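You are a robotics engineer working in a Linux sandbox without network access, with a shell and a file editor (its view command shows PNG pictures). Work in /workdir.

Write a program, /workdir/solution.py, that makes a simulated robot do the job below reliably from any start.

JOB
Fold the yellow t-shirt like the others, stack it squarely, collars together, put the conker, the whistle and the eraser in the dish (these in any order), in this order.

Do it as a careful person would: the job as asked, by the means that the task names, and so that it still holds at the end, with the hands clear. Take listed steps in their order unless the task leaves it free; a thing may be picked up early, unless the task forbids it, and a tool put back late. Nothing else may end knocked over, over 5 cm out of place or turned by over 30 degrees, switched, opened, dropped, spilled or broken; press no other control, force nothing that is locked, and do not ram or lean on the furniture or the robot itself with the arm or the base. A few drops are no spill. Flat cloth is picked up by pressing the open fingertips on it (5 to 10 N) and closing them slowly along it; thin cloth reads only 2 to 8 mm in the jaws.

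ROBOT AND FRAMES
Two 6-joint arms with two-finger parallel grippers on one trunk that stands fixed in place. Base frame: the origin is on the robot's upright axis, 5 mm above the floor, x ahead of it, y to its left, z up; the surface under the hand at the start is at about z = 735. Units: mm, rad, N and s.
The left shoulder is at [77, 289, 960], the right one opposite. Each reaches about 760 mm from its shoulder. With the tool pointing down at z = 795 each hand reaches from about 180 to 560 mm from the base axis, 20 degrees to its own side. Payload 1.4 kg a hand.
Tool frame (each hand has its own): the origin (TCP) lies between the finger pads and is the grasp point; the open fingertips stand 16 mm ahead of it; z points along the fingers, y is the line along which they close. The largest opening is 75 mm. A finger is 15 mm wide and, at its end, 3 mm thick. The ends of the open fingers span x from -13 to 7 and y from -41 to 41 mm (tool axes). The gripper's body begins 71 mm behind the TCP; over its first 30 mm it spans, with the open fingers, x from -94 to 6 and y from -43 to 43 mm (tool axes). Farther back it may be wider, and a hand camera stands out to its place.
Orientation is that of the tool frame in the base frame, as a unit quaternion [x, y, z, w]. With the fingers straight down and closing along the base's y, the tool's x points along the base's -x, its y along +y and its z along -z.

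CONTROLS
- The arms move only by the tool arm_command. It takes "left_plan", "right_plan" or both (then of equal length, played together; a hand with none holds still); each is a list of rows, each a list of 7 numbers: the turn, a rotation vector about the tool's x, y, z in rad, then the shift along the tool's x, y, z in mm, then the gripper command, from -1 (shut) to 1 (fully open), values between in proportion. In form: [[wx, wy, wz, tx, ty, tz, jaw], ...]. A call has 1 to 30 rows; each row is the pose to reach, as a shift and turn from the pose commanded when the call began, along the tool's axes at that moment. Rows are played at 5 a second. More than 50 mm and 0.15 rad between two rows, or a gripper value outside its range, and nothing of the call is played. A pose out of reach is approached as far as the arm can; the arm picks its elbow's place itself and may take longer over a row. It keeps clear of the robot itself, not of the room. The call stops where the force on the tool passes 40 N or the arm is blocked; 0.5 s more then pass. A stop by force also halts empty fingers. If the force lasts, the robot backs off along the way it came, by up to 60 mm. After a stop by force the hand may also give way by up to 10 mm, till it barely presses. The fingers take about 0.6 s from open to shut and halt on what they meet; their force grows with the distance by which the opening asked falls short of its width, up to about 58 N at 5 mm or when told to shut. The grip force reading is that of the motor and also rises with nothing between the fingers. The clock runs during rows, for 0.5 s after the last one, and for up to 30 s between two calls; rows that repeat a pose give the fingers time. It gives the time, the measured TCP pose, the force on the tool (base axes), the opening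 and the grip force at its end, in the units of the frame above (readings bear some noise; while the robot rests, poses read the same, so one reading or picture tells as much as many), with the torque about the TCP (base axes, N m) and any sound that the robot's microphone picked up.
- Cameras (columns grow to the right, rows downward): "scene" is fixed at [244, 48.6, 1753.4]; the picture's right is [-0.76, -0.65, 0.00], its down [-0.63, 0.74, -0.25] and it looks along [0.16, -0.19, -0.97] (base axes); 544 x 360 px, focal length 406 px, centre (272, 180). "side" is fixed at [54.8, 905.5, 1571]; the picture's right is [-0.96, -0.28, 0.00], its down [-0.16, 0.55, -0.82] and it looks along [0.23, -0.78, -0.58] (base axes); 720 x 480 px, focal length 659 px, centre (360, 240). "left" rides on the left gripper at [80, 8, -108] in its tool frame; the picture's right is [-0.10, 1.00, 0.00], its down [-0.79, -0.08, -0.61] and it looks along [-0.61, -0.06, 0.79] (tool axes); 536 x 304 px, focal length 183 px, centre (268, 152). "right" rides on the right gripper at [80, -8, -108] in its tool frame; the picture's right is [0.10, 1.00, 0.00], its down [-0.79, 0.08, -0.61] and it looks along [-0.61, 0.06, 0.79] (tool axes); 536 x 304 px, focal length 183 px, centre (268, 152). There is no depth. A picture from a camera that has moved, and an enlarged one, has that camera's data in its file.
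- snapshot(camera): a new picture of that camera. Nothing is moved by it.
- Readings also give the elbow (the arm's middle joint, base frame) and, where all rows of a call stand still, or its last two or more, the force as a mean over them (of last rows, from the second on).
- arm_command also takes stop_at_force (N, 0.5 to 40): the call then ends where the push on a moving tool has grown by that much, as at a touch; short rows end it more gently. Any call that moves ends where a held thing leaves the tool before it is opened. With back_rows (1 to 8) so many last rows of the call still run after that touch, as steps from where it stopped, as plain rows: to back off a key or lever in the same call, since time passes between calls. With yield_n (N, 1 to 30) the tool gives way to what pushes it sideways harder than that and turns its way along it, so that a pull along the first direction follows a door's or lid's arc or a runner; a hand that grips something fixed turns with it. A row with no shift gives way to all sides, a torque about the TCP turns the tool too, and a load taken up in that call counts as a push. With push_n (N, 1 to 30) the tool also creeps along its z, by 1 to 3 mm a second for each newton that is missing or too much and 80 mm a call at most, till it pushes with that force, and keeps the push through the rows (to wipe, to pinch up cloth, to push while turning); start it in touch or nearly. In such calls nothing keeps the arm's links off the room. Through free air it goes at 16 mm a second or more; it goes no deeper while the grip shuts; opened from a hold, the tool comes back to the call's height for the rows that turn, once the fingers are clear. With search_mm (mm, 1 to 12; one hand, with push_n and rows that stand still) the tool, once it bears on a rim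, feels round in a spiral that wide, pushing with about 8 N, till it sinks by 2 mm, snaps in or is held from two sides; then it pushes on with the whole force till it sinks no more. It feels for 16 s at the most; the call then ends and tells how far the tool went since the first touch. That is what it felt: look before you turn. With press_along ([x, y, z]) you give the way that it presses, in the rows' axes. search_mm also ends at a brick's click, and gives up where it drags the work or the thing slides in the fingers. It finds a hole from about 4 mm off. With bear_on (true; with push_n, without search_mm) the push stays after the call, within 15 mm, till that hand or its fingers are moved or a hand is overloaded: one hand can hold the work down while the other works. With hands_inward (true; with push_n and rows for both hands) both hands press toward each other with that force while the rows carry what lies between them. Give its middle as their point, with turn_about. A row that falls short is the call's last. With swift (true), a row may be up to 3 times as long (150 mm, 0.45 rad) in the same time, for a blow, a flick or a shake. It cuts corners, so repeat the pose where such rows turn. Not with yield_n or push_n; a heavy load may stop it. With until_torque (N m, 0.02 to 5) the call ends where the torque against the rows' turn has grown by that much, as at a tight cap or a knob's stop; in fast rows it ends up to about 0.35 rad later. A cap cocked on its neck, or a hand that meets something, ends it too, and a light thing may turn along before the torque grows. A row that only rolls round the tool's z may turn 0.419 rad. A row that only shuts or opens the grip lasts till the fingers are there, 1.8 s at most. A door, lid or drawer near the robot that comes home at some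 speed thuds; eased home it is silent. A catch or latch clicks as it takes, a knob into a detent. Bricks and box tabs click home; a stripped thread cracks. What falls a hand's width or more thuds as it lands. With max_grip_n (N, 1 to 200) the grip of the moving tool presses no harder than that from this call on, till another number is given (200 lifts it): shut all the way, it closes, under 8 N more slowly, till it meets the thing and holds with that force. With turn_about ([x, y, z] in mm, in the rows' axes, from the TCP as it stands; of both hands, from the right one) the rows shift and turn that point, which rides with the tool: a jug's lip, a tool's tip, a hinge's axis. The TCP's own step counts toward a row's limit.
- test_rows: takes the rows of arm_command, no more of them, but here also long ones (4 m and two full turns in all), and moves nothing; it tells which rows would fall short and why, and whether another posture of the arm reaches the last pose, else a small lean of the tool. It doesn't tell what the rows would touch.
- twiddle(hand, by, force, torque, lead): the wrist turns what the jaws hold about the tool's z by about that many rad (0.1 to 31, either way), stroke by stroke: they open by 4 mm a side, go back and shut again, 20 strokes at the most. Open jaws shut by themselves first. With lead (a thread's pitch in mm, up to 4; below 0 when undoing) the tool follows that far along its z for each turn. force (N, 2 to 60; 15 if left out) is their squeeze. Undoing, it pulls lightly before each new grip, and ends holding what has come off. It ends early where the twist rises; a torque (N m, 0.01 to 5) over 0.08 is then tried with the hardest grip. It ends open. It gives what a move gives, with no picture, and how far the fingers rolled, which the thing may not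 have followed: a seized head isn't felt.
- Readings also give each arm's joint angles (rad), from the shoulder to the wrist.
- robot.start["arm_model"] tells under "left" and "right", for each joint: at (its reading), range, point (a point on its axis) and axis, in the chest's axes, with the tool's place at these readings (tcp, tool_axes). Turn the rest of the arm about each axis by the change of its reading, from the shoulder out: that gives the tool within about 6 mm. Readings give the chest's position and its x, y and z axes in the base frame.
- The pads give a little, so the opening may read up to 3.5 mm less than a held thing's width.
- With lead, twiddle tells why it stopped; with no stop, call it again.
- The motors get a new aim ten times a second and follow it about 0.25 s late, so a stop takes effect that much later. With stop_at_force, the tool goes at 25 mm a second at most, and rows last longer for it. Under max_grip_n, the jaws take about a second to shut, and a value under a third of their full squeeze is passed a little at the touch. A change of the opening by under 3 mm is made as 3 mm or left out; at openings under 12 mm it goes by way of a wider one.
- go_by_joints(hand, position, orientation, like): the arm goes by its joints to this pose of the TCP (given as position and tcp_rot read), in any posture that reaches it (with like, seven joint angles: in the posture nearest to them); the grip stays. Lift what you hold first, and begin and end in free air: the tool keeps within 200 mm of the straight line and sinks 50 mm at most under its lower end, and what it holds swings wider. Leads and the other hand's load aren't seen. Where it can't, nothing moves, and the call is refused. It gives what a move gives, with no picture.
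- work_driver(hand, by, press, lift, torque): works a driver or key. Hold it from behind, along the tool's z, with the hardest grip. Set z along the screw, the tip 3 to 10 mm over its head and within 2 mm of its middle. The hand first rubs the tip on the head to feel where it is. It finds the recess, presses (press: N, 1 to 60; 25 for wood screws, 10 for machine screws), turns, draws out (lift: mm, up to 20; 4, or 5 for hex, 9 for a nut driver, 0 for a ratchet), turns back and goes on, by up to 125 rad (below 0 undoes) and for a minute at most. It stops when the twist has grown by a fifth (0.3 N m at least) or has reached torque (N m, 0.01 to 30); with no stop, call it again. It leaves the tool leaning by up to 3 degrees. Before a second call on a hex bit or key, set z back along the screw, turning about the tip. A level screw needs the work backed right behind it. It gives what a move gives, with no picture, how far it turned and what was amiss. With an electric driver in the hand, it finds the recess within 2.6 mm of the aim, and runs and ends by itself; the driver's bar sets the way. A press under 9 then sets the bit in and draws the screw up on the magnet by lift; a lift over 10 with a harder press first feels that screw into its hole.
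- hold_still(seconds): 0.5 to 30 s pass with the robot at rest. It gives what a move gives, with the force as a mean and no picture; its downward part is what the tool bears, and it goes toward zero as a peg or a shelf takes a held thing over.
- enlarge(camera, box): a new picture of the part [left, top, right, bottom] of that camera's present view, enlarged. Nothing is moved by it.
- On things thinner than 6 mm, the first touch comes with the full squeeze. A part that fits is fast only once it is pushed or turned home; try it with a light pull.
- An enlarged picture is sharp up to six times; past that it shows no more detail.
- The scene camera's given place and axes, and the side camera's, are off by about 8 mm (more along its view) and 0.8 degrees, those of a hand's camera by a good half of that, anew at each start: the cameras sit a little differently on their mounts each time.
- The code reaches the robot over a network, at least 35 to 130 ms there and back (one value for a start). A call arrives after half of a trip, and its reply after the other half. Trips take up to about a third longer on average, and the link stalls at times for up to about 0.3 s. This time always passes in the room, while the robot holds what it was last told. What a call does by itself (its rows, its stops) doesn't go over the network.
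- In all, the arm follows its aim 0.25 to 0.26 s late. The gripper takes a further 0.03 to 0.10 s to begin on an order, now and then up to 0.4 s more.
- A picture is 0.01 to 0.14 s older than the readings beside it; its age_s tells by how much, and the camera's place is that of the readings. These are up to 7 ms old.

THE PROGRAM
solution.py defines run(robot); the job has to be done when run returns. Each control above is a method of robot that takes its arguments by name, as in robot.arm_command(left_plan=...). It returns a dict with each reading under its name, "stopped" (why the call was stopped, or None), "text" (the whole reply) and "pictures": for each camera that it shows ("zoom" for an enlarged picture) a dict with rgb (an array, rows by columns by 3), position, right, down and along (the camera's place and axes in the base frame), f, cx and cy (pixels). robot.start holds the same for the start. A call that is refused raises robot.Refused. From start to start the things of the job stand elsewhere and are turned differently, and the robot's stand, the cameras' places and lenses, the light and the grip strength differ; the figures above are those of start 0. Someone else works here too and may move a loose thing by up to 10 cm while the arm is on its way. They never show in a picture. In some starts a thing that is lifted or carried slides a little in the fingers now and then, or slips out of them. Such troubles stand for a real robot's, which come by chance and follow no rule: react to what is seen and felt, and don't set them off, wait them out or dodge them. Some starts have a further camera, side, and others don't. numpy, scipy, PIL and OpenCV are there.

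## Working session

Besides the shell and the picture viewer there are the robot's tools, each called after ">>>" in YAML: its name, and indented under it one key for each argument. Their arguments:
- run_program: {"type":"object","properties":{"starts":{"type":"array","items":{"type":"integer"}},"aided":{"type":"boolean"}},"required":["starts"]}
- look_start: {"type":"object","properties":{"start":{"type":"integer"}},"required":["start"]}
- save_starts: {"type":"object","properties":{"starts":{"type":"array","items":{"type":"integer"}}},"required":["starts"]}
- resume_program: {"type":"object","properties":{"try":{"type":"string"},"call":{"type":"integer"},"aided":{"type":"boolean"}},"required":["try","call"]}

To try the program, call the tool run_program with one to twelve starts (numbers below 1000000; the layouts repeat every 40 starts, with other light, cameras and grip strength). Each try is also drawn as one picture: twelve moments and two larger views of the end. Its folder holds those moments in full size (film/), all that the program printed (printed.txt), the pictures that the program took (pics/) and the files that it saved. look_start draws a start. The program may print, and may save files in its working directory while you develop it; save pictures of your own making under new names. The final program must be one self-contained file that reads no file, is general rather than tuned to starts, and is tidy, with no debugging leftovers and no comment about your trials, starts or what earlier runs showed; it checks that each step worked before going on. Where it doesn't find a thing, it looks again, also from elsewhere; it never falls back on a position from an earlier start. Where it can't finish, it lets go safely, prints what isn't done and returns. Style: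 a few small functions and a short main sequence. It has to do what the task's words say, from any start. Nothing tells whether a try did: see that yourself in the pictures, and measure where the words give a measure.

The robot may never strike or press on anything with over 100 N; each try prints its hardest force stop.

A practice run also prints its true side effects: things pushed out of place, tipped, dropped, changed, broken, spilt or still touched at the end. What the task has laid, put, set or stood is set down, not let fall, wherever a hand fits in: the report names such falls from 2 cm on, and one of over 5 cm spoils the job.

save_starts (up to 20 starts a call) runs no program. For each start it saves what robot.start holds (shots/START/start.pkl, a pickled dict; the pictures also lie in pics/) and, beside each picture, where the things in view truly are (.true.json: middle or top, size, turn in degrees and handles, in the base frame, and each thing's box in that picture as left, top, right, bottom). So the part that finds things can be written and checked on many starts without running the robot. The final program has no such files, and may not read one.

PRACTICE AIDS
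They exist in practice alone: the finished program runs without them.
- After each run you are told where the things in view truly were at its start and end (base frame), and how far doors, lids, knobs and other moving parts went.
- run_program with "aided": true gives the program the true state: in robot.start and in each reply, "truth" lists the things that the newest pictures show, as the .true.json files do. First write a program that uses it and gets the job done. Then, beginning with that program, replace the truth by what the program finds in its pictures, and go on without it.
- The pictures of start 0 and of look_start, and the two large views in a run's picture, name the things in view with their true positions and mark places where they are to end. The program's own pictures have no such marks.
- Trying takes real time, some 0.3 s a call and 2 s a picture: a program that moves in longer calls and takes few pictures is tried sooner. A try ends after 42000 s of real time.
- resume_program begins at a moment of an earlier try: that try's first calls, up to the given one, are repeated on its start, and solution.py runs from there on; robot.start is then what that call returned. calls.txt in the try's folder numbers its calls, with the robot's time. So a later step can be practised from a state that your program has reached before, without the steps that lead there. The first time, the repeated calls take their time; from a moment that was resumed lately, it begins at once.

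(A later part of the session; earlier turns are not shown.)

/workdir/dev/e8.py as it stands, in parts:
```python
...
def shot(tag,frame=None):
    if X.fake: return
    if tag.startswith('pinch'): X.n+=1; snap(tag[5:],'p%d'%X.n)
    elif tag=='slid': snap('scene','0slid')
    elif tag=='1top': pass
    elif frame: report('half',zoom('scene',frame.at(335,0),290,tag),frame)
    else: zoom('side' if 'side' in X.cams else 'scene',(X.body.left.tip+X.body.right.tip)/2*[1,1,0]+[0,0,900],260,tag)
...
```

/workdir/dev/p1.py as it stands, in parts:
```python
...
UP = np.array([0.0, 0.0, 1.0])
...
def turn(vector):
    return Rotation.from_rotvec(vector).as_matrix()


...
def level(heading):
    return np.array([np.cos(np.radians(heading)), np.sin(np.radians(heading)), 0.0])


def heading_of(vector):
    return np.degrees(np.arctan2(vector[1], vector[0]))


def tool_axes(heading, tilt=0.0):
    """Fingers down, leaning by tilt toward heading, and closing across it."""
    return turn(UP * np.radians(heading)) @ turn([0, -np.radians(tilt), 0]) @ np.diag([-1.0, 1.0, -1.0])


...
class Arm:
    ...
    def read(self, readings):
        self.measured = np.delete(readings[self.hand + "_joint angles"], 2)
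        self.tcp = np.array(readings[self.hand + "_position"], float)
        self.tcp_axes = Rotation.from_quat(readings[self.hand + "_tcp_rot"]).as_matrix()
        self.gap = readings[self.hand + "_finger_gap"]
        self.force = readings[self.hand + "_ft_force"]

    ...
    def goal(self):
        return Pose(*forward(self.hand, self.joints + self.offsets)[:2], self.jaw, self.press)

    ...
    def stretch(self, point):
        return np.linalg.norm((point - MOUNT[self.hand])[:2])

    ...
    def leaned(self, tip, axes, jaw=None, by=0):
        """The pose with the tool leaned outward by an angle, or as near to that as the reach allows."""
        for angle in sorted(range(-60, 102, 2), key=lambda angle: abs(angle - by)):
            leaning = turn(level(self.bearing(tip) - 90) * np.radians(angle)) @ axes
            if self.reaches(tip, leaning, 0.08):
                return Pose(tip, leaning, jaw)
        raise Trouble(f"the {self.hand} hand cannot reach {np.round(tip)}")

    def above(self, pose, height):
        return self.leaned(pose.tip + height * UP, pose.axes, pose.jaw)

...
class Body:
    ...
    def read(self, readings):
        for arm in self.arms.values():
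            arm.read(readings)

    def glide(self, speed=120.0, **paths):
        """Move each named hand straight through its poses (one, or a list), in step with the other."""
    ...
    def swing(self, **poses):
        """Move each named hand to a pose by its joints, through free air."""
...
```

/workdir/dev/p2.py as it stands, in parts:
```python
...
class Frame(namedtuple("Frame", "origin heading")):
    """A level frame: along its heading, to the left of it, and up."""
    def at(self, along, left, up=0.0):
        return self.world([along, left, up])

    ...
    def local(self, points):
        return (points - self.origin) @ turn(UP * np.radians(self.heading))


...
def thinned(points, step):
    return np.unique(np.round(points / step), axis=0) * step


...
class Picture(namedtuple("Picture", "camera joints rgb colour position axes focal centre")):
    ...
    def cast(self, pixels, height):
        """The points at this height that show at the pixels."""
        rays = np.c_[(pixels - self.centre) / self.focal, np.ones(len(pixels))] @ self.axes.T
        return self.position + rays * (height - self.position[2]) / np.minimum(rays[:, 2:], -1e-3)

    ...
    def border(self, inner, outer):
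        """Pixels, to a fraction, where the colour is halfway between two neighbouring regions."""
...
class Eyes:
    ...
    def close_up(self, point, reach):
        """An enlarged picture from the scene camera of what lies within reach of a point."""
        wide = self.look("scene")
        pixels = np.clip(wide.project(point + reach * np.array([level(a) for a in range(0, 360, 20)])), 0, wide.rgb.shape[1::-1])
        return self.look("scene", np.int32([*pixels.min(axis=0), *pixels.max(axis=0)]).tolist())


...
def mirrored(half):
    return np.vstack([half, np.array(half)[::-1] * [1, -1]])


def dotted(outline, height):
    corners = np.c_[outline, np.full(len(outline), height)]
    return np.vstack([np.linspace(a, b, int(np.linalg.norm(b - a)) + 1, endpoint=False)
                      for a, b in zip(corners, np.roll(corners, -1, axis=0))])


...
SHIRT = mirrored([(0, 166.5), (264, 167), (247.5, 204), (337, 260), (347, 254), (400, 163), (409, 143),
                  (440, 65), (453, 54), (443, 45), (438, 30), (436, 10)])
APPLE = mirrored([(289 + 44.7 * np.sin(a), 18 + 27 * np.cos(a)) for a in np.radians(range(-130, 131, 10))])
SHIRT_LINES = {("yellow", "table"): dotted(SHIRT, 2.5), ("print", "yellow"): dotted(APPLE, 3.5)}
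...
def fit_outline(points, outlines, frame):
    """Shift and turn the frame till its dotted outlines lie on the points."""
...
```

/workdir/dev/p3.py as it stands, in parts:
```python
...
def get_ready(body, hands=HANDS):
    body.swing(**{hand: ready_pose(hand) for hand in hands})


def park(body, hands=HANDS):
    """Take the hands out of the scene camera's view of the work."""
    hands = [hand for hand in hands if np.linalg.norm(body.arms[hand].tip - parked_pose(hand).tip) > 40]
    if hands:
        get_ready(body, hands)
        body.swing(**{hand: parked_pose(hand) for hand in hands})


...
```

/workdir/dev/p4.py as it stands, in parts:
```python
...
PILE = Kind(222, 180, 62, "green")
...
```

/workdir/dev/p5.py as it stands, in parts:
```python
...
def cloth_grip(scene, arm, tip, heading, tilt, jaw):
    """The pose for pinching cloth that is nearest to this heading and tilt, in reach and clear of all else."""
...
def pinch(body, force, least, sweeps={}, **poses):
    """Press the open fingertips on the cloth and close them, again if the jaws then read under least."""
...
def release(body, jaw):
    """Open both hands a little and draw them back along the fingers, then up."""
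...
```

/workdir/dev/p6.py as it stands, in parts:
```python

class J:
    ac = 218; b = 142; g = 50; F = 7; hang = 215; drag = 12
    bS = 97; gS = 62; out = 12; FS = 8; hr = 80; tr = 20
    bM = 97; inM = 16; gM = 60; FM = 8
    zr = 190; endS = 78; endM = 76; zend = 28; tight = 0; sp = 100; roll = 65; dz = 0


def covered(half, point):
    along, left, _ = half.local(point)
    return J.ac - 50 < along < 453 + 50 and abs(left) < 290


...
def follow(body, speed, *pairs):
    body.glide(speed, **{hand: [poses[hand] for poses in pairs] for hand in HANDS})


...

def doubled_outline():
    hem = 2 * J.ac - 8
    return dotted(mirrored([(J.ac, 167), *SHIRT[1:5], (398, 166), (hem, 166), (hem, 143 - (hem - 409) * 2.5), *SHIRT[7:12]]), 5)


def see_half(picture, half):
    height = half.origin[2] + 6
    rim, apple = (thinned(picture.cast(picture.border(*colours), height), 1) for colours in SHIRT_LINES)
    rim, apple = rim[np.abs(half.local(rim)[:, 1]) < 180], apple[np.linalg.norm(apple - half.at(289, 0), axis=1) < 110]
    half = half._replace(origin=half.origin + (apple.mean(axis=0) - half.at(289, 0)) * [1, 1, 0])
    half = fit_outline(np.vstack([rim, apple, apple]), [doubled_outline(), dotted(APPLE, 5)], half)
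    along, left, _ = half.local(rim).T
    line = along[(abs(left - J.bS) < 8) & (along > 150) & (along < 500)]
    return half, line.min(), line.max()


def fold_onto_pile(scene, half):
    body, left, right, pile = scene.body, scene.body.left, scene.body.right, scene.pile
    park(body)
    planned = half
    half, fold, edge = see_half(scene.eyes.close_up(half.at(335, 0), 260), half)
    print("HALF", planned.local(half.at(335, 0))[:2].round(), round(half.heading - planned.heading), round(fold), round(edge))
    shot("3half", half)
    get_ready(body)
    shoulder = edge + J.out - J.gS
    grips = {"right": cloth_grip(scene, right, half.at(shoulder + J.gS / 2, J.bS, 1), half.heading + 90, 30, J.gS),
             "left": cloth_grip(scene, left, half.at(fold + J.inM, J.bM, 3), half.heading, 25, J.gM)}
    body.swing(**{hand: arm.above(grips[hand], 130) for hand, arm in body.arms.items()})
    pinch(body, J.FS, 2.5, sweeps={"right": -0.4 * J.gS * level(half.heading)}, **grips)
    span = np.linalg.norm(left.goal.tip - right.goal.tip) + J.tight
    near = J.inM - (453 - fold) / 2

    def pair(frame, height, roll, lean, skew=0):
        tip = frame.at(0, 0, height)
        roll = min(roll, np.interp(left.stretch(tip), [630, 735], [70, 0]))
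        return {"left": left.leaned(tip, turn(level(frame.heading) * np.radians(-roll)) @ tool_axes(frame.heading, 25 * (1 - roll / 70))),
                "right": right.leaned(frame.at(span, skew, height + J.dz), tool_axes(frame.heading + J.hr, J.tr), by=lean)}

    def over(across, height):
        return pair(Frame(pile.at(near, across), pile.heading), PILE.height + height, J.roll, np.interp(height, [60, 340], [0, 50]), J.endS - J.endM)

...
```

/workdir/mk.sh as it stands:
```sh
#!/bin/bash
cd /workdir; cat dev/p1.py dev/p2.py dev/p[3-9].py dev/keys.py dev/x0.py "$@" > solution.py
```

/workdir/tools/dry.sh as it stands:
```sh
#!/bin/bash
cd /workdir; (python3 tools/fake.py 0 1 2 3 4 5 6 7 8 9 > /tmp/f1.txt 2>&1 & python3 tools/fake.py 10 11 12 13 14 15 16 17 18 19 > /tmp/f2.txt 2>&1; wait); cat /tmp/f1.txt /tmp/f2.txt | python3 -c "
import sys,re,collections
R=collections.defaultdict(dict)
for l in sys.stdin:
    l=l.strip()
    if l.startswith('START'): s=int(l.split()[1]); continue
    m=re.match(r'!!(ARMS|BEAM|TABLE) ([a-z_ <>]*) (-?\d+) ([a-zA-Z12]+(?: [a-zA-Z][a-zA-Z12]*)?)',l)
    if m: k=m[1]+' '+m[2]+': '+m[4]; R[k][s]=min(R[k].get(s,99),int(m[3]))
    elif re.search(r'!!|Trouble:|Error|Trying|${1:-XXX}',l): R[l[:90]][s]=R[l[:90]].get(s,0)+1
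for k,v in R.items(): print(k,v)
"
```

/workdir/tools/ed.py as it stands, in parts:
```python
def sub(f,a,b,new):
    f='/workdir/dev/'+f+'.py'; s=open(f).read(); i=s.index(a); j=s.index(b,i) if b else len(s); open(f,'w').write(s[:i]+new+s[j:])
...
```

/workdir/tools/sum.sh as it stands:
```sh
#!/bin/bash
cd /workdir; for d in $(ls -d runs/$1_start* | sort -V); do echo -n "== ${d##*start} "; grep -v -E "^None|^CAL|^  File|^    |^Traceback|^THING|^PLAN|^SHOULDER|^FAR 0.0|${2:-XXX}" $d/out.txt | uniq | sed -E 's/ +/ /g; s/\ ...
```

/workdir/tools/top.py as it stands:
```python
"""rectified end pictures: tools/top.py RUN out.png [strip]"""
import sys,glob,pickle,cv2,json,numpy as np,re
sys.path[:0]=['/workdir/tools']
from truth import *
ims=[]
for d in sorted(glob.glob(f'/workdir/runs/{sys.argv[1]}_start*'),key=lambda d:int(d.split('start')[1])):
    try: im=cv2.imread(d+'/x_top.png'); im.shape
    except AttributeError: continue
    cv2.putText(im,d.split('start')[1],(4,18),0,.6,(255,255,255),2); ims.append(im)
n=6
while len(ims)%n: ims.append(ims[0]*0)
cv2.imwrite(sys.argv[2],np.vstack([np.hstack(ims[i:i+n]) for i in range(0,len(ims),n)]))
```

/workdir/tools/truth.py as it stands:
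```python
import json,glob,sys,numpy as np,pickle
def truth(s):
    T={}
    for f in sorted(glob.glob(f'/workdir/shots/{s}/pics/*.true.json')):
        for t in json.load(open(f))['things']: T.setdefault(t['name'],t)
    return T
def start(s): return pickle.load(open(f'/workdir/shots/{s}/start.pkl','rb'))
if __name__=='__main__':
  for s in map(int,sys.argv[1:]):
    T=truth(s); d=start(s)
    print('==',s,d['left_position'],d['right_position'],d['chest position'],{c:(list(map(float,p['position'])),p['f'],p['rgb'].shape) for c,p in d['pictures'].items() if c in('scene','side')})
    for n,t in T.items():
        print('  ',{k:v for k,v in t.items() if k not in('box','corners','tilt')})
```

View /workdir/view/b.png

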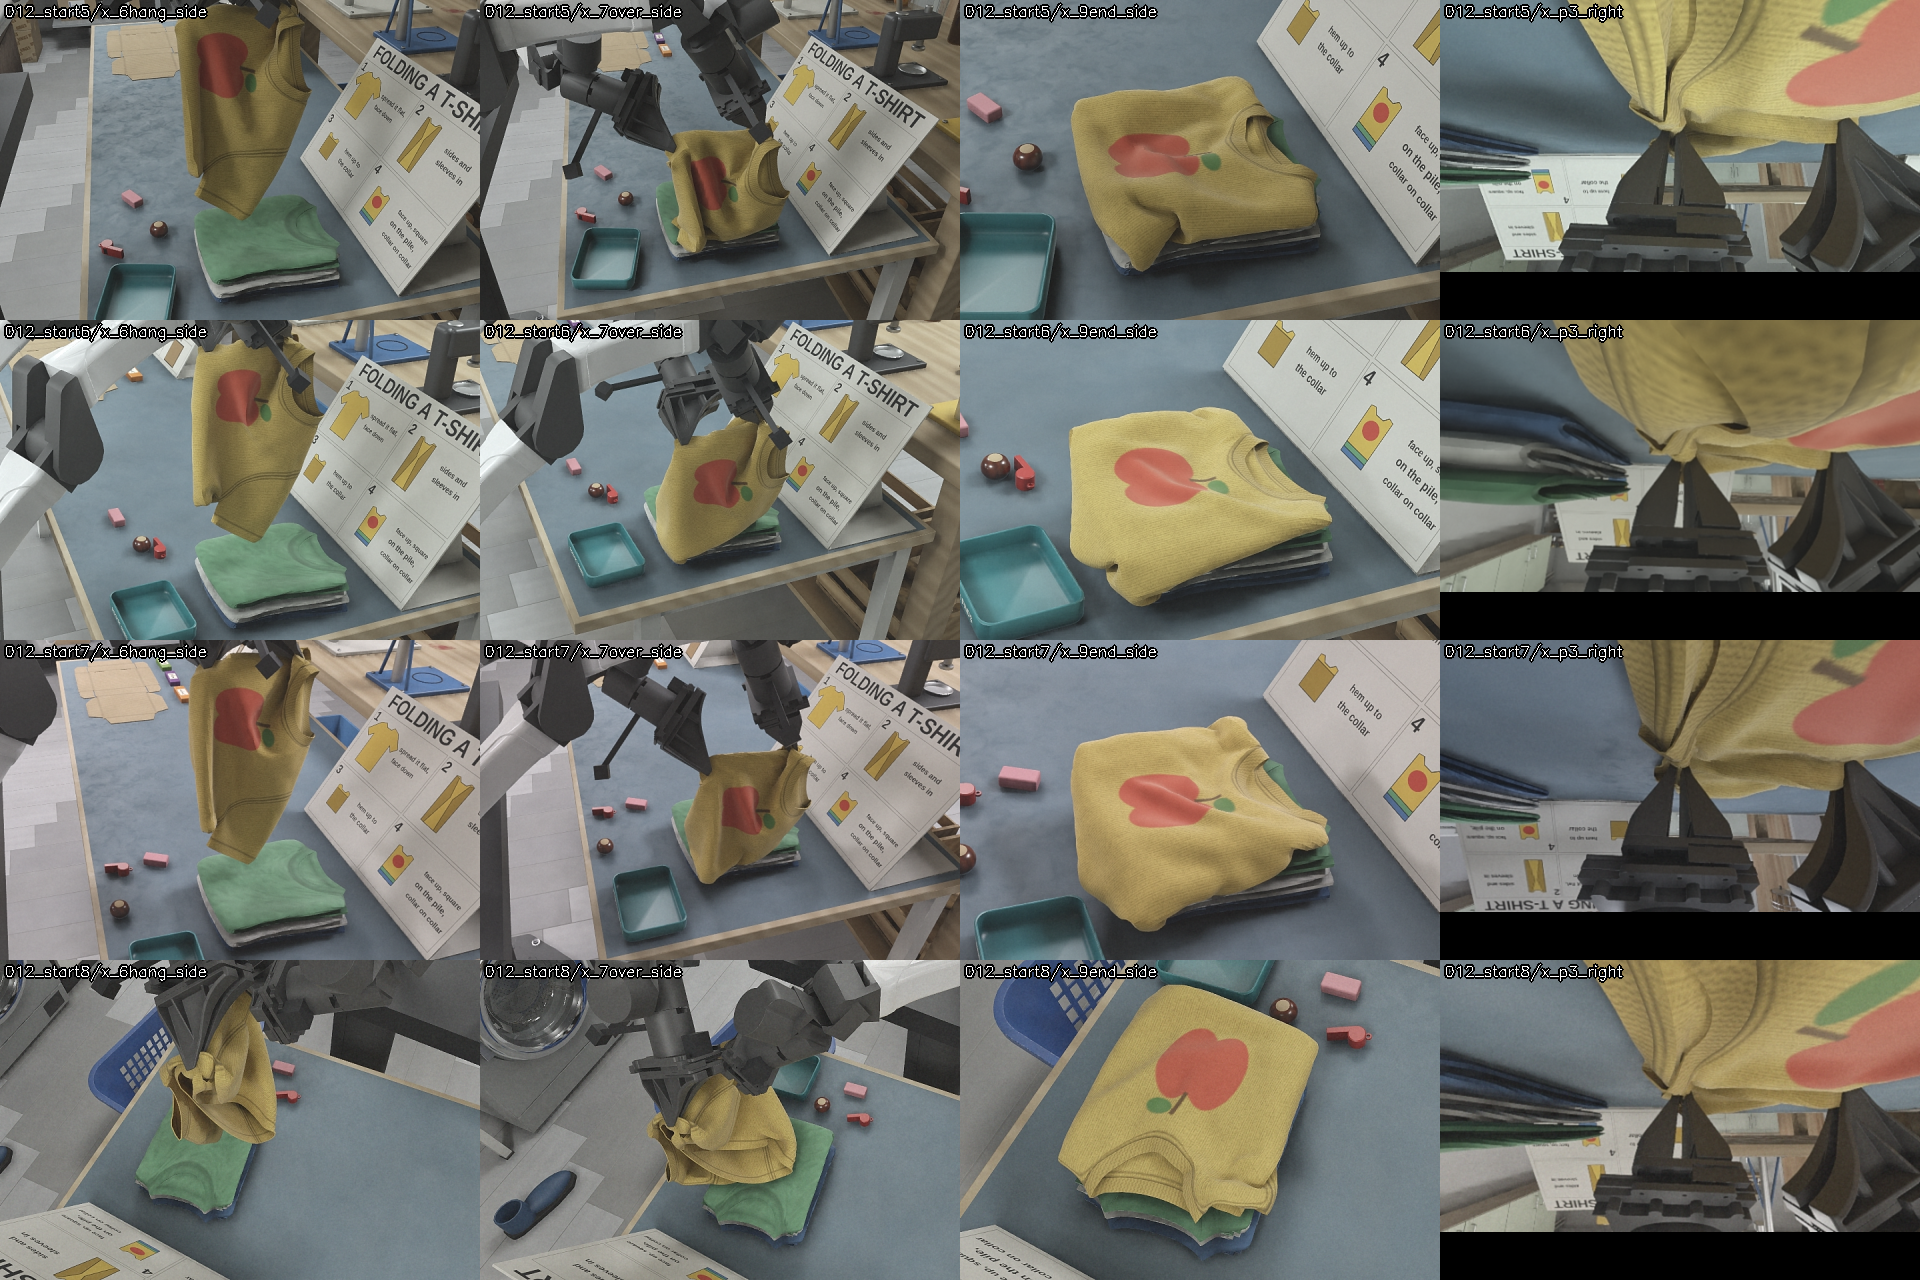

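```bash
cd /workdir && cat tools/ed.py && python3 - <<'EOF'
import re
s=open('dev/p6.py').read()
a=s.index('class J:'); b=s.index('def covered')
s=s[:a]+'''class J:
    ac = 226; b = 142; g = 50; F = 7; hang = 208; drag = 12
    bS = 76; aS = 404; gS = 48; FS = 8; hr = 80; tr = 12
    bM = 88; inM = 14; gM = 55; FM = 8
    zr = 185; turning = -62; D = 20; bias = 15; endS = 70; endM = 70; zend = 28; tight = 4; sp = 100; roll = 65; dz = 10; wipe = 0; near = -92


'''+s[b:]
a=s.index('def doubled_outline')
s=s[:a]+'''def doubled_outline():
    hem = 2 * J.ac - 16
    return dotted(mirrored([(J.ac, 167), *SHIRT[1:5], (398, 166), (hem, 166), (hem, 76), *SHIRT[7:12]]), 5)


def see_half(picture, half):
    height = half.origin[2] + 6
    rim, apple = (thinned(picture.cast(picture.border(*colours), height), 1) for colours in SHIRT_LINES)
    rim, apple = rim[np.abs(half.local(rim)[:, 1] - 60) < 130], apple[np.linalg.norm(apple - half.at(289, 0), axis=1) < 110]
    half = half._replace(origin=half.origin + (apple.mean(axis=0) - half.at(289, 0)) * [1, 1, 0])
    half = fit_outline(np.vstack([rim, apple]), [doubled_outline(), dotted(APPLE, 5)], half)
    along, left, _ = half.local(rim).T
    line = along[(abs(left - J.bS) < 8) & (along > 150) & (along < 500)]
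    return half, line.min(), line.max()


def fold_onto_pile(scene, half):
    body, left, right, pile = scene.body, scene.body.left, scene.body.right, scene.pile
    park(body)
    planned = half
    half, fold, edge = see_half(scene.eyes.close_up(half.at(335, 0), 260), half)
    print("HALF", planned.local(half.at(335, 0))[:2].round(), round(half.heading - planned.heading), round(fold), round(edge))
    shot("3half", half)
    get_ready(body)
    grips = {"right": cloth_grip(scene, right, half.at(J.aS + J.gS / 2, J.bS, 1), half.heading + 90, 30, J.gS),
             "left": cloth_grip(scene, left, half.at(J.ac + J.inM, J.bM, 3), half.heading, 25, J.gM)}
    body.swing(**{hand: arm.above(grips[hand], 130) for hand, arm in body.arms.items()})
    pinch(body, J.FS, 2.5, sweeps={"right": -0.4 * J.gS * level(half.heading)}, **grips)
    span = np.linalg.norm(left.goal.tip - right.goal.tip) + J.tight

    def pair(frame, height, roll, lean, skew=0, dz=0):
        tip = frame.at(0, 0, height)
        roll = min(roll, np.interp(left.stretch(tip), [630, 735], [70, 0]))
        return {"left": left.leaned(tip, turn(level(frame.heading) * np.radians(-roll)) @ tool_axes(frame.heading, 25 * (1 - roll / 70))),
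                "right": right.leaned(frame.at(span, skew, height + dz), tool_axes(frame.heading + J.hr, J.tr), by=lean)}

    def over(across, height):
        part = min((height - J.zend) / 120, 1)
        return pair(Frame(pile.at(J.near + part * J.bias, across), pile.heading), PILE.height + height, J.roll,
                    np.interp(height, [60, 340], [0, 50]), J.endS - J.endM, part * J.dz)

    top = 340
    first = J.turning + top - J.zr + J.D
    start, end = Frame(left.goal.tip * [1, 1, 0] + scene.height * UP, heading_of(right.goal.tip - left.goal.tip)), pile.at(J.near + J.bias, first)
    between = [pair(Frame(start.origin + part * (end - start.origin), start.heading + part * (pile.heading - start.heading)), PILE.height + top + 10, J.roll * part, 50, 0, J.dz)
               for part in (0, 0.25, 0.5, 0.75)]
    follow(body, 150, pair(start, 110, 0, 20), *between, over(first, top))
    shot("6hang")
    follow(body, J.sp, over(J.turning, J.zr))
    shot("7over")
    follow(body, J.sp, over(J.endM - 60, J.zend + 60), over(J.endM, J.zend))
    print("HOLD", left.gap, right.gap, pile.local(left.tip).round(), pile.local(right.tip).round())
    shot("8laid")
    if J.wipe:
        opened = right.goal._replace(jaw=14)
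        body.glide(60, right=[opened, opened, right.leaned(opened.tip + J.wipe * level(pile.heading), opened.axes)])
    release(body, 25)
    scene.pile_height += 35
'''
open('dev/p6.py','w').write(s)
s=open('dev/e8.py').read()
s=re.sub(r'VARIANTS=.*\n','VARIANTS={1:dict(wipe=35),3:dict(D=60,turning=-100),4:dict(aS=412,gS=40,wipe=30),5:dict(D=40,turning=-80,wipe=35),6:dict(D=80,turning=-130,zr=170),7:dict(tight=12,wipe=35),8:dict(dz=22,wipe=35),12:dict(aS=412,gS=40,D=60,turning=-100),14:dict(bias=30,wipe=35)}\n',s)
open('dev/e8.py','w').write(s)
EOF
./mk.sh dev/e8.py && tools/dry.sh
```

```text
def sub(f,a,b,new):
    f='/workdir/dev/'+f+'.py'; s=open(f).read(); i=s.index(a); j=s.index(b,i) if b else len(s); open(f,'w').write(s[:i]+new+s[j:])
def rep(f,a,b):
    f='/workdir/dev/'+f+'.py'; s=open(f).read(); assert a in s,a; open(f,'w').write(s.replace(a,b))
!!REACH calibrate right [473.5 -71.8 864.6] [ 0.5  1.2  0.   0.4  1.5  1.6 -0.2] 513.49742 {10: 1}
ARMS fold_onto_pile follow: bodyA bodyA {11: 7, 12: 13, 14: 7, 19: 10}
ARMS fold_onto_pile follow: w2 elbow {14: 11}
```

>>> run_program:
  starts: [0,1,2,3,4,5,6,7,8,9,12,14]
  aided: true

```text
start 0: the program ran to its end; ended at 142 s after 78 calls; force stops 0; side effects: none; picture: runs/013_start0/film.png
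truly, at the start (base frame, mm): yellow t-shirt middle [524.0, 205.0, 737.0], its own corners (two of the hem, then the upper outer ends) [[325.0, 410.0, 737.0], [266.0, 82.0, 737.0], [592.0, -64.0, 738.0], [681.0, 433.0, 738.0]], the middle of its top edge [723.0, 169.0, 737.0], 100% lying open; conker middle [267.0, -93.0, 747.0], turned 78.0 degrees; finds dish top [281.0, -281.0, 739.0], turned -96.0 degrees; whistle middle [352.0, -82.0, 744.0], turned 168.0 degrees; eraser middle [427.0, -71.0, 743.0], turned -39.0 degrees; dish middle [281.0, -281.0, 749.0], turned -96.0 degrees; folded green t-shirt middle [486.0, -241.0, 787.0], turned -100.0 degrees; folded white t-shirt middle [488.0, -251.0, 766.0], turned -99.0 degrees; folded blue t-shirt middle [494.0, -248.0, 745.0], turned -102.0 degrees
truly, at the end (base frame, mm): yellow t-shirt middle [486.0, -239.0, 813.0], its own corners (two of the hem, then the upper outer ends) [[563.0, -245.0, 802.0], [553.0, -224.0, 799.0], [530.0, -214.0, 798.0], [520.0, -218.0, 812.0]], the middle of its top edge [599.0, -242.0, 799.0], 28% lying open; conker middle [267.0, -93.0, 747.0], turned 78.0 degrees; finds dish top [281.0, -281.0, 739.0], turned -96.0 degrees; whistle middle [352.0, -82.0, 744.0], turned 168.0 degrees; eraser middle [427.0, -71.0, 743.0], turned -39.0 degrees

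start 1: the program ran to its end; ended at 174 s after 91 calls; force stops 0; side effects: none; picture: runs/013_start1/film.png
truly, at the start (base frame, mm): yellow t-shirt middle [618.0, 228.0, 736.0], its own corners (two of the hem, then the upper outer ends) [[405.0, 417.0, 735.0], [371.0, 86.0, 736.0], [707.0, -35.0, 737.0], [758.0, 468.0, 737.0]], the middle of its top edge [820.0, 207.0, 735.0], 100% lying open; conker middle [363.0, -63.0, 746.0], turned 159.0 degrees; finds dish top [397.0, -254.0, 738.0], turned -97.0 degrees; whistle middle [442.0, -121.0, 743.0], turned -68.0 degrees; eraser middle [435.0, -34.0, 742.0], turned -79.0 degrees; dish middle [397.0, -254.0, 748.0], turned -97.0 degrees; folded green t-shirt middle [633.0, -180.0, 786.0], turned -91.0 degrees; folded white t-shirt middle [639.0, -186.0, 764.0], turned -90.0 degrees; folded blue t-shirt middle [642.0, -182.0, 744.0], turned -93.0 degrees
truly, at the end (base frame, mm): yellow t-shirt middle [629.0, -180.0, 812.0], its own corners (two of the hem, then the upper outer ends) [[712.0, -166.0, 800.0], [706.0, -171.0, 800.0], [655.0, -153.0, 797.0], [666.0, -204.0, 813.0]], the middle of its top edge [731.0, -171.0, 800.0], 27% lying open; conker middle [363.0, -63.0, 746.0], turned 159.0 degrees; finds dish top [397.0, -254.0, 738.0], turned -97.0 degrees; whistle middle [442.0, -121.0, 743.0], turned -68.0 degrees; eraser middle [435.0, -34.0, 742.0], turned -79.0 degrees

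start 2: the program ran to its end; ended at 144 s after 80 calls; force stops 0; side effects: child tee is still touched; picture: runs/013_start2/film.png
truly, at the start (base frame, mm): yellow t-shirt middle [587.0, 276.0, 749.0], its own corners (two of the hem, then the upper outer ends) [[360.0, 449.0, 749.0], [350.0, 117.0, 749.0], [693.0, 21.0, 750.0], [709.0, 525.0, 750.0]], the middle of its top edge [789.0, 270.0, 749.0], 100% lying open; conker middle [434.0, -116.0, 759.0], turned -83.0 degrees; finds dish top [423.0, -271.0, 751.0], turned -88.0 degrees; whistle middle [368.0, -9.0, 756.0], turned -33.0 degrees; eraser middle [437.0, -16.0, 755.0], turned 12.0 degrees; dish middle [423.0, -271.0, 761.0], turned -88.0 degrees
truly, at the end (base frame, mm): yellow t-shirt middle [644.0, -205.0, 827.0], its own corners (two of the hem, then the upper outer ends) [[734.0, -185.0, 812.0], [699.0, -169.0, 811.0], [675.0, -165.0, 810.0], [678.0, -227.0, 825.0]], the middle of its top edge [752.0, -203.0, 814.0], 26% lying open; conker middle [434.0, -116.0, 759.0], turned -83.0 degrees; finds dish top [423.0, -271.0, 751.0], turned -88.0 degrees; whistle middle [368.0, -9.0, 756.0], turned -33.0 degrees; eraser middle [437.0, -16.0, 755.0], turned 12.0 degrees; folded green t-shirt middle [645.0, -206.0, 799.0], turned -92.0 degrees; folded white t-shirt middle [648.0, -216.0, 778.0], turned -91.0 degrees; folded blue t-shirt middle [654.0, -212.0, 757.0], turned -94.0 degrees; folding card middle [910.0, -90.0, 880.0], turned -88.0 degrees; dish middle [423.0, -271.0, 761.0], turned -88.0 degrees

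start 3: the program ran to its end; ended at 135 s after 78 calls; force stops 0; side effects: none; picture: runs/013_start3/film.png
truly, at the start (base frame, mm): yellow t-shirt middle [546.0, 248.0, 747.0], its own corners (two of the hem, then the upper outer ends) [[324.0, 427.0, 746.0], [305.0, 95.0, 747.0], [647.0, -10.0, 747.0], [675.0, 494.0, 747.0]], the middle of its top edge [749.0, 237.0, 746.0], 100% lying open; conker middle [379.0, -108.0, 756.0], turned 124.0 degrees; finds dish top [390.0, -218.0, 748.0], turned -94.0 degrees; whistle middle [331.0, -36.0, 753.0], turned -136.0 degrees; eraser middle [412.0, -39.0, 752.0], turned 18.0 degrees; dish middle [390.0, -218.0, 758.0], turned -94.0 degrees; folded green t-shirt middle [595.0, -153.0, 796.0], turned -86.0 degrees; folded white t-shirt middle [601.0, -156.0, 775.0], turned -85.0 degrees; folded blue t-shirt middle [606.0, -152.0, 754.0], turned -87.0 degrees
truly, at the end (base frame, mm): yellow t-shirt middle [595.0, -167.0, 823.0], its own corners (two of the hem, then the upper outer ends) [[680.0, -128.0, 808.0], [682.0, -165.0, 808.0], [626.0, -131.0, 808.0], [616.0, -200.0, 830.0]], the middle of its top edge [690.0, -138.0, 815.0], 27% lying open; conker middle [379.0, -108.0, 756.0], turned 124.0 degrees; finds dish top [390.0, -218.0, 748.0], turned -94.0 degrees; whistle middle [331.0, -36.0, 753.0], turned -136.0 degrees; eraser middle [412.0, -39.0, 752.0], turned 18.0 degrees

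start 4: the program ran to its end; ended at 205 s after 107 calls; force stops 0; side effects: none; picture: runs/013_start4/film.png
truly, at the start (base frame, mm): yellow t-shirt middle [546.0, 333.0, 743.0], its own corners (two of the hem, then the upper outer ends) [[325.0, 514.0, 742.0], [304.0, 182.0, 743.0], [645.0, 74.0, 744.0], [677.0, 578.0, 744.0]], the middle of its top edge [748.0, 320.0, 742.0], 100% lying open; conker middle [417.0, 73.0, 753.0], turned -129.0 degrees; finds dish top [341.0, -154.0, 745.0], turned -88.0 degrees; whistle middle [371.0, -31.0, 750.0], turned -123.0 degrees; eraser middle [297.0, -43.0, 749.0], turned -108.0 degrees; dish middle [341.0, -154.0, 755.0], turned -88.0 degrees; folded green t-shirt middle [574.0, -101.0, 793.0], turned -92.0 degrees; folded white t-shirt middle [577.0, -109.0, 771.0], turned -91.0 degrees; folded blue t-shirt middle [583.0, -105.0, 751.0], turned -94.0 degrees
truly, at the end (base frame, mm): yellow t-shirt middle [543.0, -109.0, 818.0], its own corners (two of the hem, then the upper outer ends) [[469.0, -128.0, 810.0], [493.0, -46.0, 804.0], [591.0, -47.0, 804.0], [613.0, -126.0, 809.0]], the middle of its top edge [683.0, -93.0, 805.0], 30% lying open; conker middle [414.0, -78.0, 753.0], turned -119.0 degrees; finds dish top [341.0, -154.0, 745.0], turned -88.0 degrees; whistle middle [371.0, -31.0, 750.0], turned -123.0 degrees; eraser middle [297.0, -43.0, 749.0], turned -108.0 degrees

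start 5: the program ran to its end; ended at 160 s after 86 calls; force stops 0; side effects: none; picture: runs/013_start5/film.png
truly, at the start (base frame, mm): yellow t-shirt middle [576.0, 228.0, 745.0], its own corners (two of the hem, then the upper outer ends) [[353.0, 407.0, 744.0], [336.0, 74.0, 745.0], [677.0, -30.0, 746.0], [703.0, 474.0, 746.0]], the middle of its top edge [778.0, 218.0, 744.0], 100% lying open; conker middle [433.0, -119.0, 755.0], turned -101.0 degrees; finds dish top [390.0, -280.0, 747.0], turned -103.0 degrees; whistle middle [353.0, -150.0, 752.0], turned 149.0 degrees; eraser middle [390.0, -10.0, 751.0], turned 122.0 degrees; dish middle [390.0, -280.0, 757.0], turned -103.0 degrees
truly, at the end (base frame, mm): yellow t-shirt middle [604.0, -223.0, 821.0], its own corners (two of the hem, then the upper outer ends) [[691.0, -193.0, 807.0], [678.0, -199.0, 806.0], [617.0, -187.0, 806.0], [630.0, -241.0, 815.0]], the middle of its top edge [711.0, -201.0, 815.0], 28% lying open; conker middle [433.0, -119.0, 755.0], turned -101.0 degrees; finds dish top [390.0, -280.0, 747.0], turned -103.0 degrees; whistle middle [353.0, -150.0, 752.0], turned 149.0 degrees; eraser middle [390.0, -10.0, 751.0], turned 122.0 degrees

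start 6: the program ran to its end; ended at 179 s after 90 calls; force stops 0; side effects: none; picture: runs/013_start6/film.png
truly, at the start (base frame, mm): yellow t-shirt middle [518.0, 432.0, 738.0], its own corners (two of the hem, then the upper outer ends) [[278.0, 587.0, 738.0], [295.0, 254.0, 739.0], [645.0, 186.0, 739.0], [620.0, 690.0, 739.0]], the middle of its top edge [720.0, 443.0, 738.0], 100% lying open; conker middle [421.0, 157.0, 748.0], turned -109.0 degrees; finds dish top [386.0, -63.0, 740.0], turned -81.0 degrees; whistle middle [494.0, 158.0, 745.0], turned 3.0 degrees; eraser middle [293.0, 208.0, 744.0], turned -80.0 degrees; dish middle [386.0, -63.0, 750.0], turned -81.0 degrees; folded green t-shirt middle [595.0, -19.0, 788.0], turned -85.0 degrees; folded white t-shirt middle [599.0, -26.0, 767.0], turned -84.0 degrees; folded blue t-shirt middle [604.0, -21.0, 746.0], turned -86.0 degrees
truly, at the end (base frame, mm): yellow t-shirt middle [589.0, -23.0, 815.0], its own corners (two of the hem, then the upper outer ends) [[671.0, 28.0, 800.0], [672.0, -23.0, 802.0], [619.0, 13.0, 799.0], [631.0, -54.0, 821.0]], the middle of its top edge [700.0, 9.0, 806.0], 28% lying open; conker middle [409.0, 127.0, 748.0], turned -58.0 degrees; finds dish top [386.0, -63.0, 740.0], turned -81.0 degrees; whistle middle [429.0, 110.0, 745.0], turned -85.0 degrees; eraser middle [292.0, 201.0, 744.0], turned -83.0 degrees

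start 7: the program ran to its end; ended at 154 s after 84 calls; force stops 0; side effects: none; picture: runs/013_start7/film.png
truly, at the start (base frame, mm): yellow t-shirt middle [592.0, 191.0, 737.0], its own corners (two of the hem, then the upper outer ends) [[381.0, 383.0, 737.0], [342.0, 53.0, 737.0], [676.0, -73.0, 738.0], [735.0, 428.0, 738.0]], the middle of its top edge [793.0, 167.0, 737.0], 100% lying open; conker middle [335.0, -158.0, 747.0], turned 176.0 degrees; finds dish top [379.0, -309.0, 739.0], turned -93.0 degrees; whistle middle [349.0, -57.0, 744.0], turned -10.0 degrees; eraser middle [424.0, -48.0, 743.0], turned -29.0 degrees; dish middle [379.0, -309.0, 749.0], turned -93.0 degrees; folded green t-shirt middle [582.0, -209.0, 787.0], turned -91.0 degrees; folded white t-shirt middle [588.0, -214.0, 766.0], turned -90.0 degrees; folded blue t-shirt middle [592.0, -210.0, 745.0], turned -92.0 degrees
truly, at the end (base frame, mm): yellow t-shirt middle [555.0, -212.0, 812.0], its own corners (two of the hem, then the upper outer ends) [[528.0, -237.0, 809.0], [536.0, -145.0, 799.0], [610.0, -153.0, 798.0], [627.0, -231.0, 803.0]], the middle of its top edge [686.0, -210.0, 799.0], 28% lying open; conker middle [335.0, -158.0, 747.0], turned 176.0 degrees; finds dish top [379.0, -309.0, 739.0], turned -93.0 degrees; whistle middle [349.0, -57.0, 744.0], turned -10.0 degrees; eraser middle [424.0, -48.0, 743.0], turned -29.0 degrees

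start 8: the program ran to its end; ended at 231 s after 118 calls; force stops 0; side effects: none; picture: runs/013_start8/film.png
truly, at the start (base frame, mm): yellow t-shirt middle [506.0, 297.0, 751.0], its own corners (two of the hem, then the upper outer ends) [[271.0, 458.0, 750.0], [278.0, 126.0, 751.0], [626.0, 47.0, 751.0], [616.0, 551.0, 751.0]], the middle of its top edge [709.0, 301.0, 750.0], 100% lying open; conker middle [394.0, -104.0, 760.0], turned -7.0 degrees; finds dish top [362.0, -211.0, 752.0], turned -80.0 degrees; whistle middle [317.0, 35.0, 757.0], turned 61.0 degrees; eraser middle [389.0, 41.0, 756.0], turned 10.0 degrees; dish middle [362.0, -211.0, 762.0], turned -80.0 degrees
truly, at the end (base frame, mm): yellow t-shirt middle [577.0, -103.0, 828.0], its own corners (two of the hem, then the upper outer ends) [[649.0, -63.0, 815.0], [666.0, -101.0, 812.0], [597.0, -80.0, 811.0], [628.0, -112.0, 834.0]], the middle of its top edge [677.0, -71.0, 816.0], 27% lying open; conker middle [394.0, -104.0, 760.0], turned -7.0 degrees; finds dish top [362.0, -211.0, 752.0], turned -80.0 degrees; whistle middle [461.0, -250.0, 757.0], turned -57.0 degrees; eraser middle [326.0, -82.0, 756.0], turned 100.0 degrees

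start 9: the program ran to its end; ended at 140 s after 78 calls; force stops 0; side effects: none; picture: runs/013_start9/film.png
truly, at the start (base frame, mm): yellow t-shirt middle [470.0, 291.0, 736.0], its own corners (two of the hem, then the upper outer ends) [[252.0, 475.0, 735.0], [226.0, 143.0, 736.0], [564.0, 31.0, 736.0], [604.0, 534.0, 736.0]], the middle of its top edge [672.0, 275.0, 735.0], 100% lying open; conker middle [294.0, -64.0, 745.0], turned 30.0 degrees; finds dish top [290.0, -250.0, 737.0], turned 77.0 degrees; whistle middle [286.0, -1.0, 742.0], turned 174.0 degrees; eraser middle [355.0, 2.0, 741.0], turned -32.0 degrees; folded green t-shirt middle [509.0, -185.0, 785.0], turned -91.0 degrees; dish middle [290.0, -250.0, 747.0], turned 77.0 degrees; folded white t-shirt middle [514.0, -192.0, 764.0], turned -90.0 degrees; folded blue t-shirt middle [518.0, -188.0, 743.0], turned -92.0 degrees
truly, at the end (base frame, mm): yellow t-shirt middle [506.0, -183.0, 812.0], its own corners (two of the hem, then the upper outer ends) [[586.0, -178.0, 801.0], [583.0, -158.0, 797.0], [530.0, -138.0, 797.0], [546.0, -196.0, 814.0]], the middle of its top edge [611.0, -175.0, 800.0], 28% lying open; conker middle [294.0, -64.0, 745.0], turned 30.0 degrees; finds dish top [290.0, -250.0, 737.0], turned 77.0 degrees; whistle middle [286.0, -1.0, 742.0], turned 174.0 degrees; eraser middle [355.0, 2.0, 741.0], turned -32.0 degrees

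start 12: the program ran to its end; ended at 158 s after 88 calls; force stops 0; side effects: none; picture: runs/013_start12/film.png
truly, at the start (base frame, mm): yellow t-shirt middle [483.0, 201.0, 742.0], its own corners (two of the hem, then the upper outer ends) [[271.0, 393.0, 741.0], [234.0, 62.0, 742.0], [569.0, -62.0, 743.0], [625.0, 439.0, 743.0]], the middle of its top edge [684.0, 179.0, 741.0], 100% lying open; conker middle [401.0, -21.0, 752.0], turned 74.0 degrees; finds dish top [280.0, -260.0, 744.0], turned -102.0 degrees; whistle middle [245.0, -112.0, 749.0], turned -158.0 degrees; eraser middle [286.0, -17.0, 748.0], turned 10.0 degrees; folded green t-shirt middle [493.0, -196.0, 792.0], turned -83.0 degrees; folded white t-shirt middle [500.0, -197.0, 770.0], turned -82.0 degrees; dish middle [280.0, -260.0, 754.0], turned -102.0 degrees; folded blue t-shirt middle [505.0, -190.0, 750.0], turned -85.0 degrees; folding card middle [769.0, -175.0, 872.0], turned -90.0 degrees
truly, at the end (base frame, mm): yellow t-shirt middle [460.0, -211.0, 814.0], its own corners (two of the hem, then the upper outer ends) [[411.0, -235.0, 812.0], [370.0, -147.0, 796.0], [537.0, -152.0, 803.0], [515.0, -241.0, 815.0]], the middle of its top edge [594.0, -179.0, 804.0], 30% lying open; conker middle [401.0, -21.0, 752.0], turned 74.0 degrees; finds dish top [280.0, -260.0, 744.0], turned -102.0 degrees; whistle middle [245.0, -112.0, 749.0], turned -158.0 degrees; eraser middle [286.0, -17.0, 748.0], turned 10.0 degrees
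truly, parts that move: lever nutcracker lever turns from 0 (shut) to 100 (open) degrees: -0 at the start, -0 to -0 on the way, -0 at the end

start 14: the program ran to its end; ended at 147 s after 80 calls; force stops 0; side effects: none; picture: runs/013_start14/film.png
truly, at the start (base frame, mm): yellow t-shirt middle [479.0, 170.0, 735.0], its own corners (two of the hem, then the upper outer ends) [[278.0, 372.0, 734.0], [223.0, 44.0, 735.0], [551.0, -97.0, 735.0], [633.0, 401.0, 735.0]], the middle of its top edge [679.0, 137.0, 734.0], 100% lying open; conker middle [304.0, -75.0, 744.0], turned -6.0 degrees; finds dish top [268.0, -314.0, 736.0], turned -96.0 degrees; whistle middle [381.0, -30.0, 741.0], turned -143.0 degrees; eraser middle [390.0, -100.0, 740.0], turned -112.0 degrees; folded green t-shirt middle [471.0, -276.0, 784.0], turned -90.0 degrees; folded white t-shirt middle [478.0, -278.0, 763.0], turned -89.0 degrees; dish middle [268.0, -314.0, 746.0], turned -96.0 degrees; folded blue t-shirt middle [483.0, -274.0, 742.0], turned -91.0 degrees; folding card middle [742.0, -218.0, 865.0], turned -97.0 degrees
truly, at the end (base frame, mm): yellow t-shirt middle [474.0, -274.0, 813.0], its own corners (two of the hem, then the upper outer ends) [[554.0, -254.0, 799.0], [551.0, -236.0, 796.0], [525.0, -236.0, 796.0], [516.0, -264.0, 805.0]], the middle of its top edge [577.0, -271.0, 811.0], 25% lying open; conker middle [304.0, -75.0, 744.0], turned -6.0 degrees; finds dish top [268.0, -314.0, 736.0], turned -96.0 degrees; whistle middle [381.0, -30.0, 741.0], turned -143.0 degrees; eraser middle [390.0, -100.0, 740.0], turned -112.0 degrees; dish middle [268.0, -314.0, 746.0], turned -96.0 degrees
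```

```bash
cd /workdir && tools/sum.sh 013 && python3 tools/top.py 013 view/a.png
```

```text
== 0 {}|Pl 0 3.7 3.7 75 14 [0 1 1]|Pr 0 3.3 3.3 75 24 [1 6 6]|HOLD 3.3 3.3|HALF [328 -11] -3 223 440|half [[427,158,2],[426,-165,5],[418,-110,22],[337,189,1]] neck [444 -5 2] top 31 0.48|Pr 0 4.2 4.0 -3 30 [ 2 16 9]|Pl 0 6.2 5.9 -93 24 [4 2 0]|HOLD 5.3 3.5 [-88 71 83] [76 69 89]|end [[72,-1,67],[59,19,64],[35,25,63],[26,20,77]] neck [107 7 64] top 113 0.28|FINAL [-106 -102] [126 111] [233 213]|
== 1 {'wipe': 35}|Pl 0 4.9 4.9 80 14 [-3 -1 -4]|Pr 0 2.8 2.8 45 30 [-2 6 -0]|HOLD 4.2 2.8|HALF [326 -8] -1 226 439|half [[436,169,-3],[435,-121,-44],[350,-140,-120],[381,170,19]] neck [442 5 3] top 33 0.45|Pr 0 2.4 2.4 -1 30 [-2 15 2]|Pl 0 6.3 6.3 -91 24 [-4 -0 -4]|Pr 1 2.8 2.8 -1 30 [-1 19 2]|HOLD 4.5 2.4 [-89 70 86] [82 69 88]|end [[82,9,62],[76,4,62],[25,23,59],[35,-28,75]] neck [101 4 62] top 104 0.27|FINAL [-114 -109] [119 112] [233 222]|
== 2 {}|Pl 0 3.3 3.3 84 14 [0 1 0]|Pr 0 3.0 3.0 84 36 [1 2 2]|HOLD 3.0 3.0|HALF [331 -3] 0 227 440|half [[440,148,3],[395,-122,-40],[341,-156,-107],[344,170,2]] neck [440 -4 4] top 34 0.47|Pr 0 2.7 2.7 0 34 [ 0 21 6]|Pl 0 4.2 3.9 -90 24 [ 1 -1 -1]|HOLD 3.3 2.7 [-85 72 96] [80 67 86]|<run_path>.Trouble: a move ended early: row 1 (row 1: the arm is stretched; short by 0.0 mm and 0.052 rad)|
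== 3 {'D': 60,'turning': -100}|Pl 0 3.0 3.0 82 14 [-2 0 -2]|Pr 0 3.0 3.0 77 38 [-2 2 0]|HOLD 2.6 2.6|HALF [336 -2] 0 226 440|half [[424,163,2],[426,-164,7],[391,-141,13],[332,182,1]] neck [438 3 5] top 31 0.5|Pr 0 7.9 7.9 0 30 [-1 16 4]|Pl 0 5.9 5.9 -90 24 [-1 -0 -1]|HOLD 4.6 2.6 [-89 70 84] [81 67 90]|end [[90,16,64],[88,-21,64],[36,19,64],[18,-49,86]] neck [99 5 71] top 109 0.27|FINAL [-107 -126] [116 87] [224 213]|
== 4 {'aS': 412,'gS': 40,'wipe': 30}|Pl 0 3.6 3.6 81 14 [0 0 1]|Pr 0 2.8 2.8 56 28 [-3 4 -2]|HOLD 3.5 2.8|HALF [331 -2] 1 227 438|half [[419,171,-2],[426,-157,3],[375,-179,-5],[343,183,-2]] neck [437 5 2] top 29 0.5|Pr 0 3.6 3.4 1 30 [-5 13 -0]|Pl 0 7.6 7.3 -89 24 [-10 -0 0]|HOLD 6.0 2.0 [-90 69 90] [87 69 86]|end [[-100,-29,66],[-78,54,60],[20,55,60],[44,-24,65]] neck [113 11 61] top 110 0.3|FINAL [-152 -94] [132 105] [284 199]|
== 5 {'D': 40,'turning': -80,'wipe': 35}|Pl 0 3.3 3.3 82 14 [ 0 -1 0]|Pr 0 3.3 3.3 77 38 [ 0 4 -0]|HOLD 3.0 3.0|HALF [328 -4] 0 227 438|half [[422,162,2],[407,-138,-6],[392,-154,-10],[334,166,2]] neck [431 -7 8] top 43 0.48|Pr 0 7.3 3.3 0 30 [-2 17 3]|Pl 0 5.9 5.0 -90 24 [ 3 -1 -0]|HOLD 4.0 3.0 [-87 71 91] [80 68 89]|end [[85,27,65],[72,21,64],[11,36,64],[22,-19,73]] neck [105 18 73] top 111 0.28|FINAL [ -97 -111] [127 108] [223 219]|
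== 6 {'D': 80,'turning': -130,'zr': 170}|Pl 0 3.6 3.6 86 14 [-3 2 -3]|Pr 0 2.9 2.9 86 26 [-4 0 -4]|HOLD 3.4 2.7|HALF [325 -3] 1 223 438|half [[425,164,-1],[418,-142,9],[396,-110,22],[360,179,-2]] neck [442 11 18] top 31 0.47|Pr 0 4.2 2.3 1 36 [-4 13 -4]|Pl 0 8.8 5.0 -89 24 [-1 -3 -3]|Pr 1 3.1 3.1 1 36 [-5 14 -4]|HOLD 4.4 3.1 [-87 69 93] [81 69 91]|end [[88,35,61],[83,-16,63],[34,25,60],[40,-43,82]] neck [115 13 67] top 110 0.28|FINAL [-112 -101] [131 99] [243 201]|
== 7 {'tight': 12,'wipe': 35}|Pl 0 3.1 2.9 73 18 [ 0 1 -2]|Pr 0 2.9 2.9 63 32 [-2 3 -0]|HOLD 2.9 2.6|HALF [328 -8] -2 223 439|half [[417,169,2],[430,-131,-27],[339,-147,-113],[346,188,1]] neck [440 -3 5] top 26 0.49|Pr 0 2.3 2.3 -2 30 [-2 15 0]|Pl 0 7.5 7.3 -92 24 [-4 0 -1]|Pr 1 2.6 2.6 -2 30 [-1 18 2]|HOLD 6.8 2.6 [-86 71 92] [85 69 85]|end [[-46,-25,74],[-39,67,64],[35,60,63],[53,-18,68]] neck [112 4 64] top 112 0.28|FINAL [-144 -89] [125 100] [269 189]|
== 8 {'dz': 22,'wipe': 35}|Pl 0 3.2 3.2 87 14 [-2 0 -2]|Pr 0 2.9 2.9 62 30 [-1 3 3]|HOLD 3.0 2.9|HALF [327 -9] -4 228 438|half [[432,168,0],[445,-152,3],[401,-110,25],[336,193,-1]] neck [445 -6 5] top 41 0.48|Pr 0 2.5 2.3 -9 30 [ 2 18 5]|Pl 0 5.5 5.5 -84 24 [-1 -1 -3]|Pr 1 3.6 3.6 -9 30 [ 1 20 5]|HOLD 4.2 3.5 [-88 70 91] [81 69 91]|end [[78,10,65],[88,-30,62],[24,4,61],[48,-34,84]] neck [104 -3 66] top 117 0.27|FINAL [-100 -109] [129 99] [229 208]|
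== 9 {}|Pl 0 3.4 3.2 80 14 [-2 -0 2]|Pr 0 3.2 3.2 80 30 [-3 1 -1]|HOLD 2.8 3.2|HALF [329 -6] -3 224 440|half [[420,163,1],[424,-153,11],[412,-140,13],[335,182,0]] neck [442 -2 4] top 31 0.48|Pr 0 4.2 4.0 -3 30 [-1 15 1]|Pl 0 8.2 4.8 -93 24 [-3 -0 1]|HOLD 4.0 3.6 [-89 70 92] [79 71 91]|end [[81,3,67],[78,23,63],[25,43,63],[42,-15,80]] neck [106 6 66] top 112 0.28|FINAL [-106 -109] [123 118] [230 227]|
== 12 {'aS': 412,'gS': 40,'D': 60,'turning': -100}|Pl 0 3.1 3.1 80 14 [-4 1 -3]|Pr 0 3.4 3.1 80 14 [-2 3 2]|HOLD 2.9 3.1|HALF [327 -8] -5 434 438|half [[427,168,1],[409,-158,1],[408,-129,10],[340,184,1]] neck [440 4 1] top 65 0.48|Pr 0 4.2 1.9 -5 30 [ 1 12 5]|Pl 0 7.1 7.1 -95 24 [-2 -2 -3]|Pr 1 2.1 2.1 -5 30 [ 2 14 4]|Pr 2 2.3 2.3 -5 30 [ 3 17 4]|HOLD 6.3 2.3 [-93 69 90] [87 69 89]|end [[-86,-31,72],[-114,62,56],[51,32,63],[16,-53,75]] neck [103 -3 64] top 108 0.3|FINAL [-151 -103] [122 94] [273 197]|
== 14 {'bias': 30,'wipe': 35}|Pl 0 3.4 3.4 76 14 [-0 0 0]|Pr 0 3.1 3.1 76 14 [-1 2 -0]|HOLD 3.1 3.1|HALF [323 -7] -1 227 440|half [[430,146,1],[412,-174,8],[408,-132,16],[334,172,0]] neck [433 1 6] top 35 0.48|Pr 0 2.7 2.7 -1 30 [-2 14 3]|Pl 0 4.1 4.1 -91 24 [-3 -0 -1]|HOLD 3.7 2.4 [-88 69 94] [79 66 86]|end [[84,23,66],[81,41,63],[55,42,63],[45,14,72]] neck [106 6 78] top 118 0.25|FINAL [-103 -100] [125 99] [227 199]|[ WARN:0@0.062] global loadsave.cpp:275 findDecoder imread_('/workdir/runs/013_start2/x_top.png'): can't open/read file: check file path/integrity
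```

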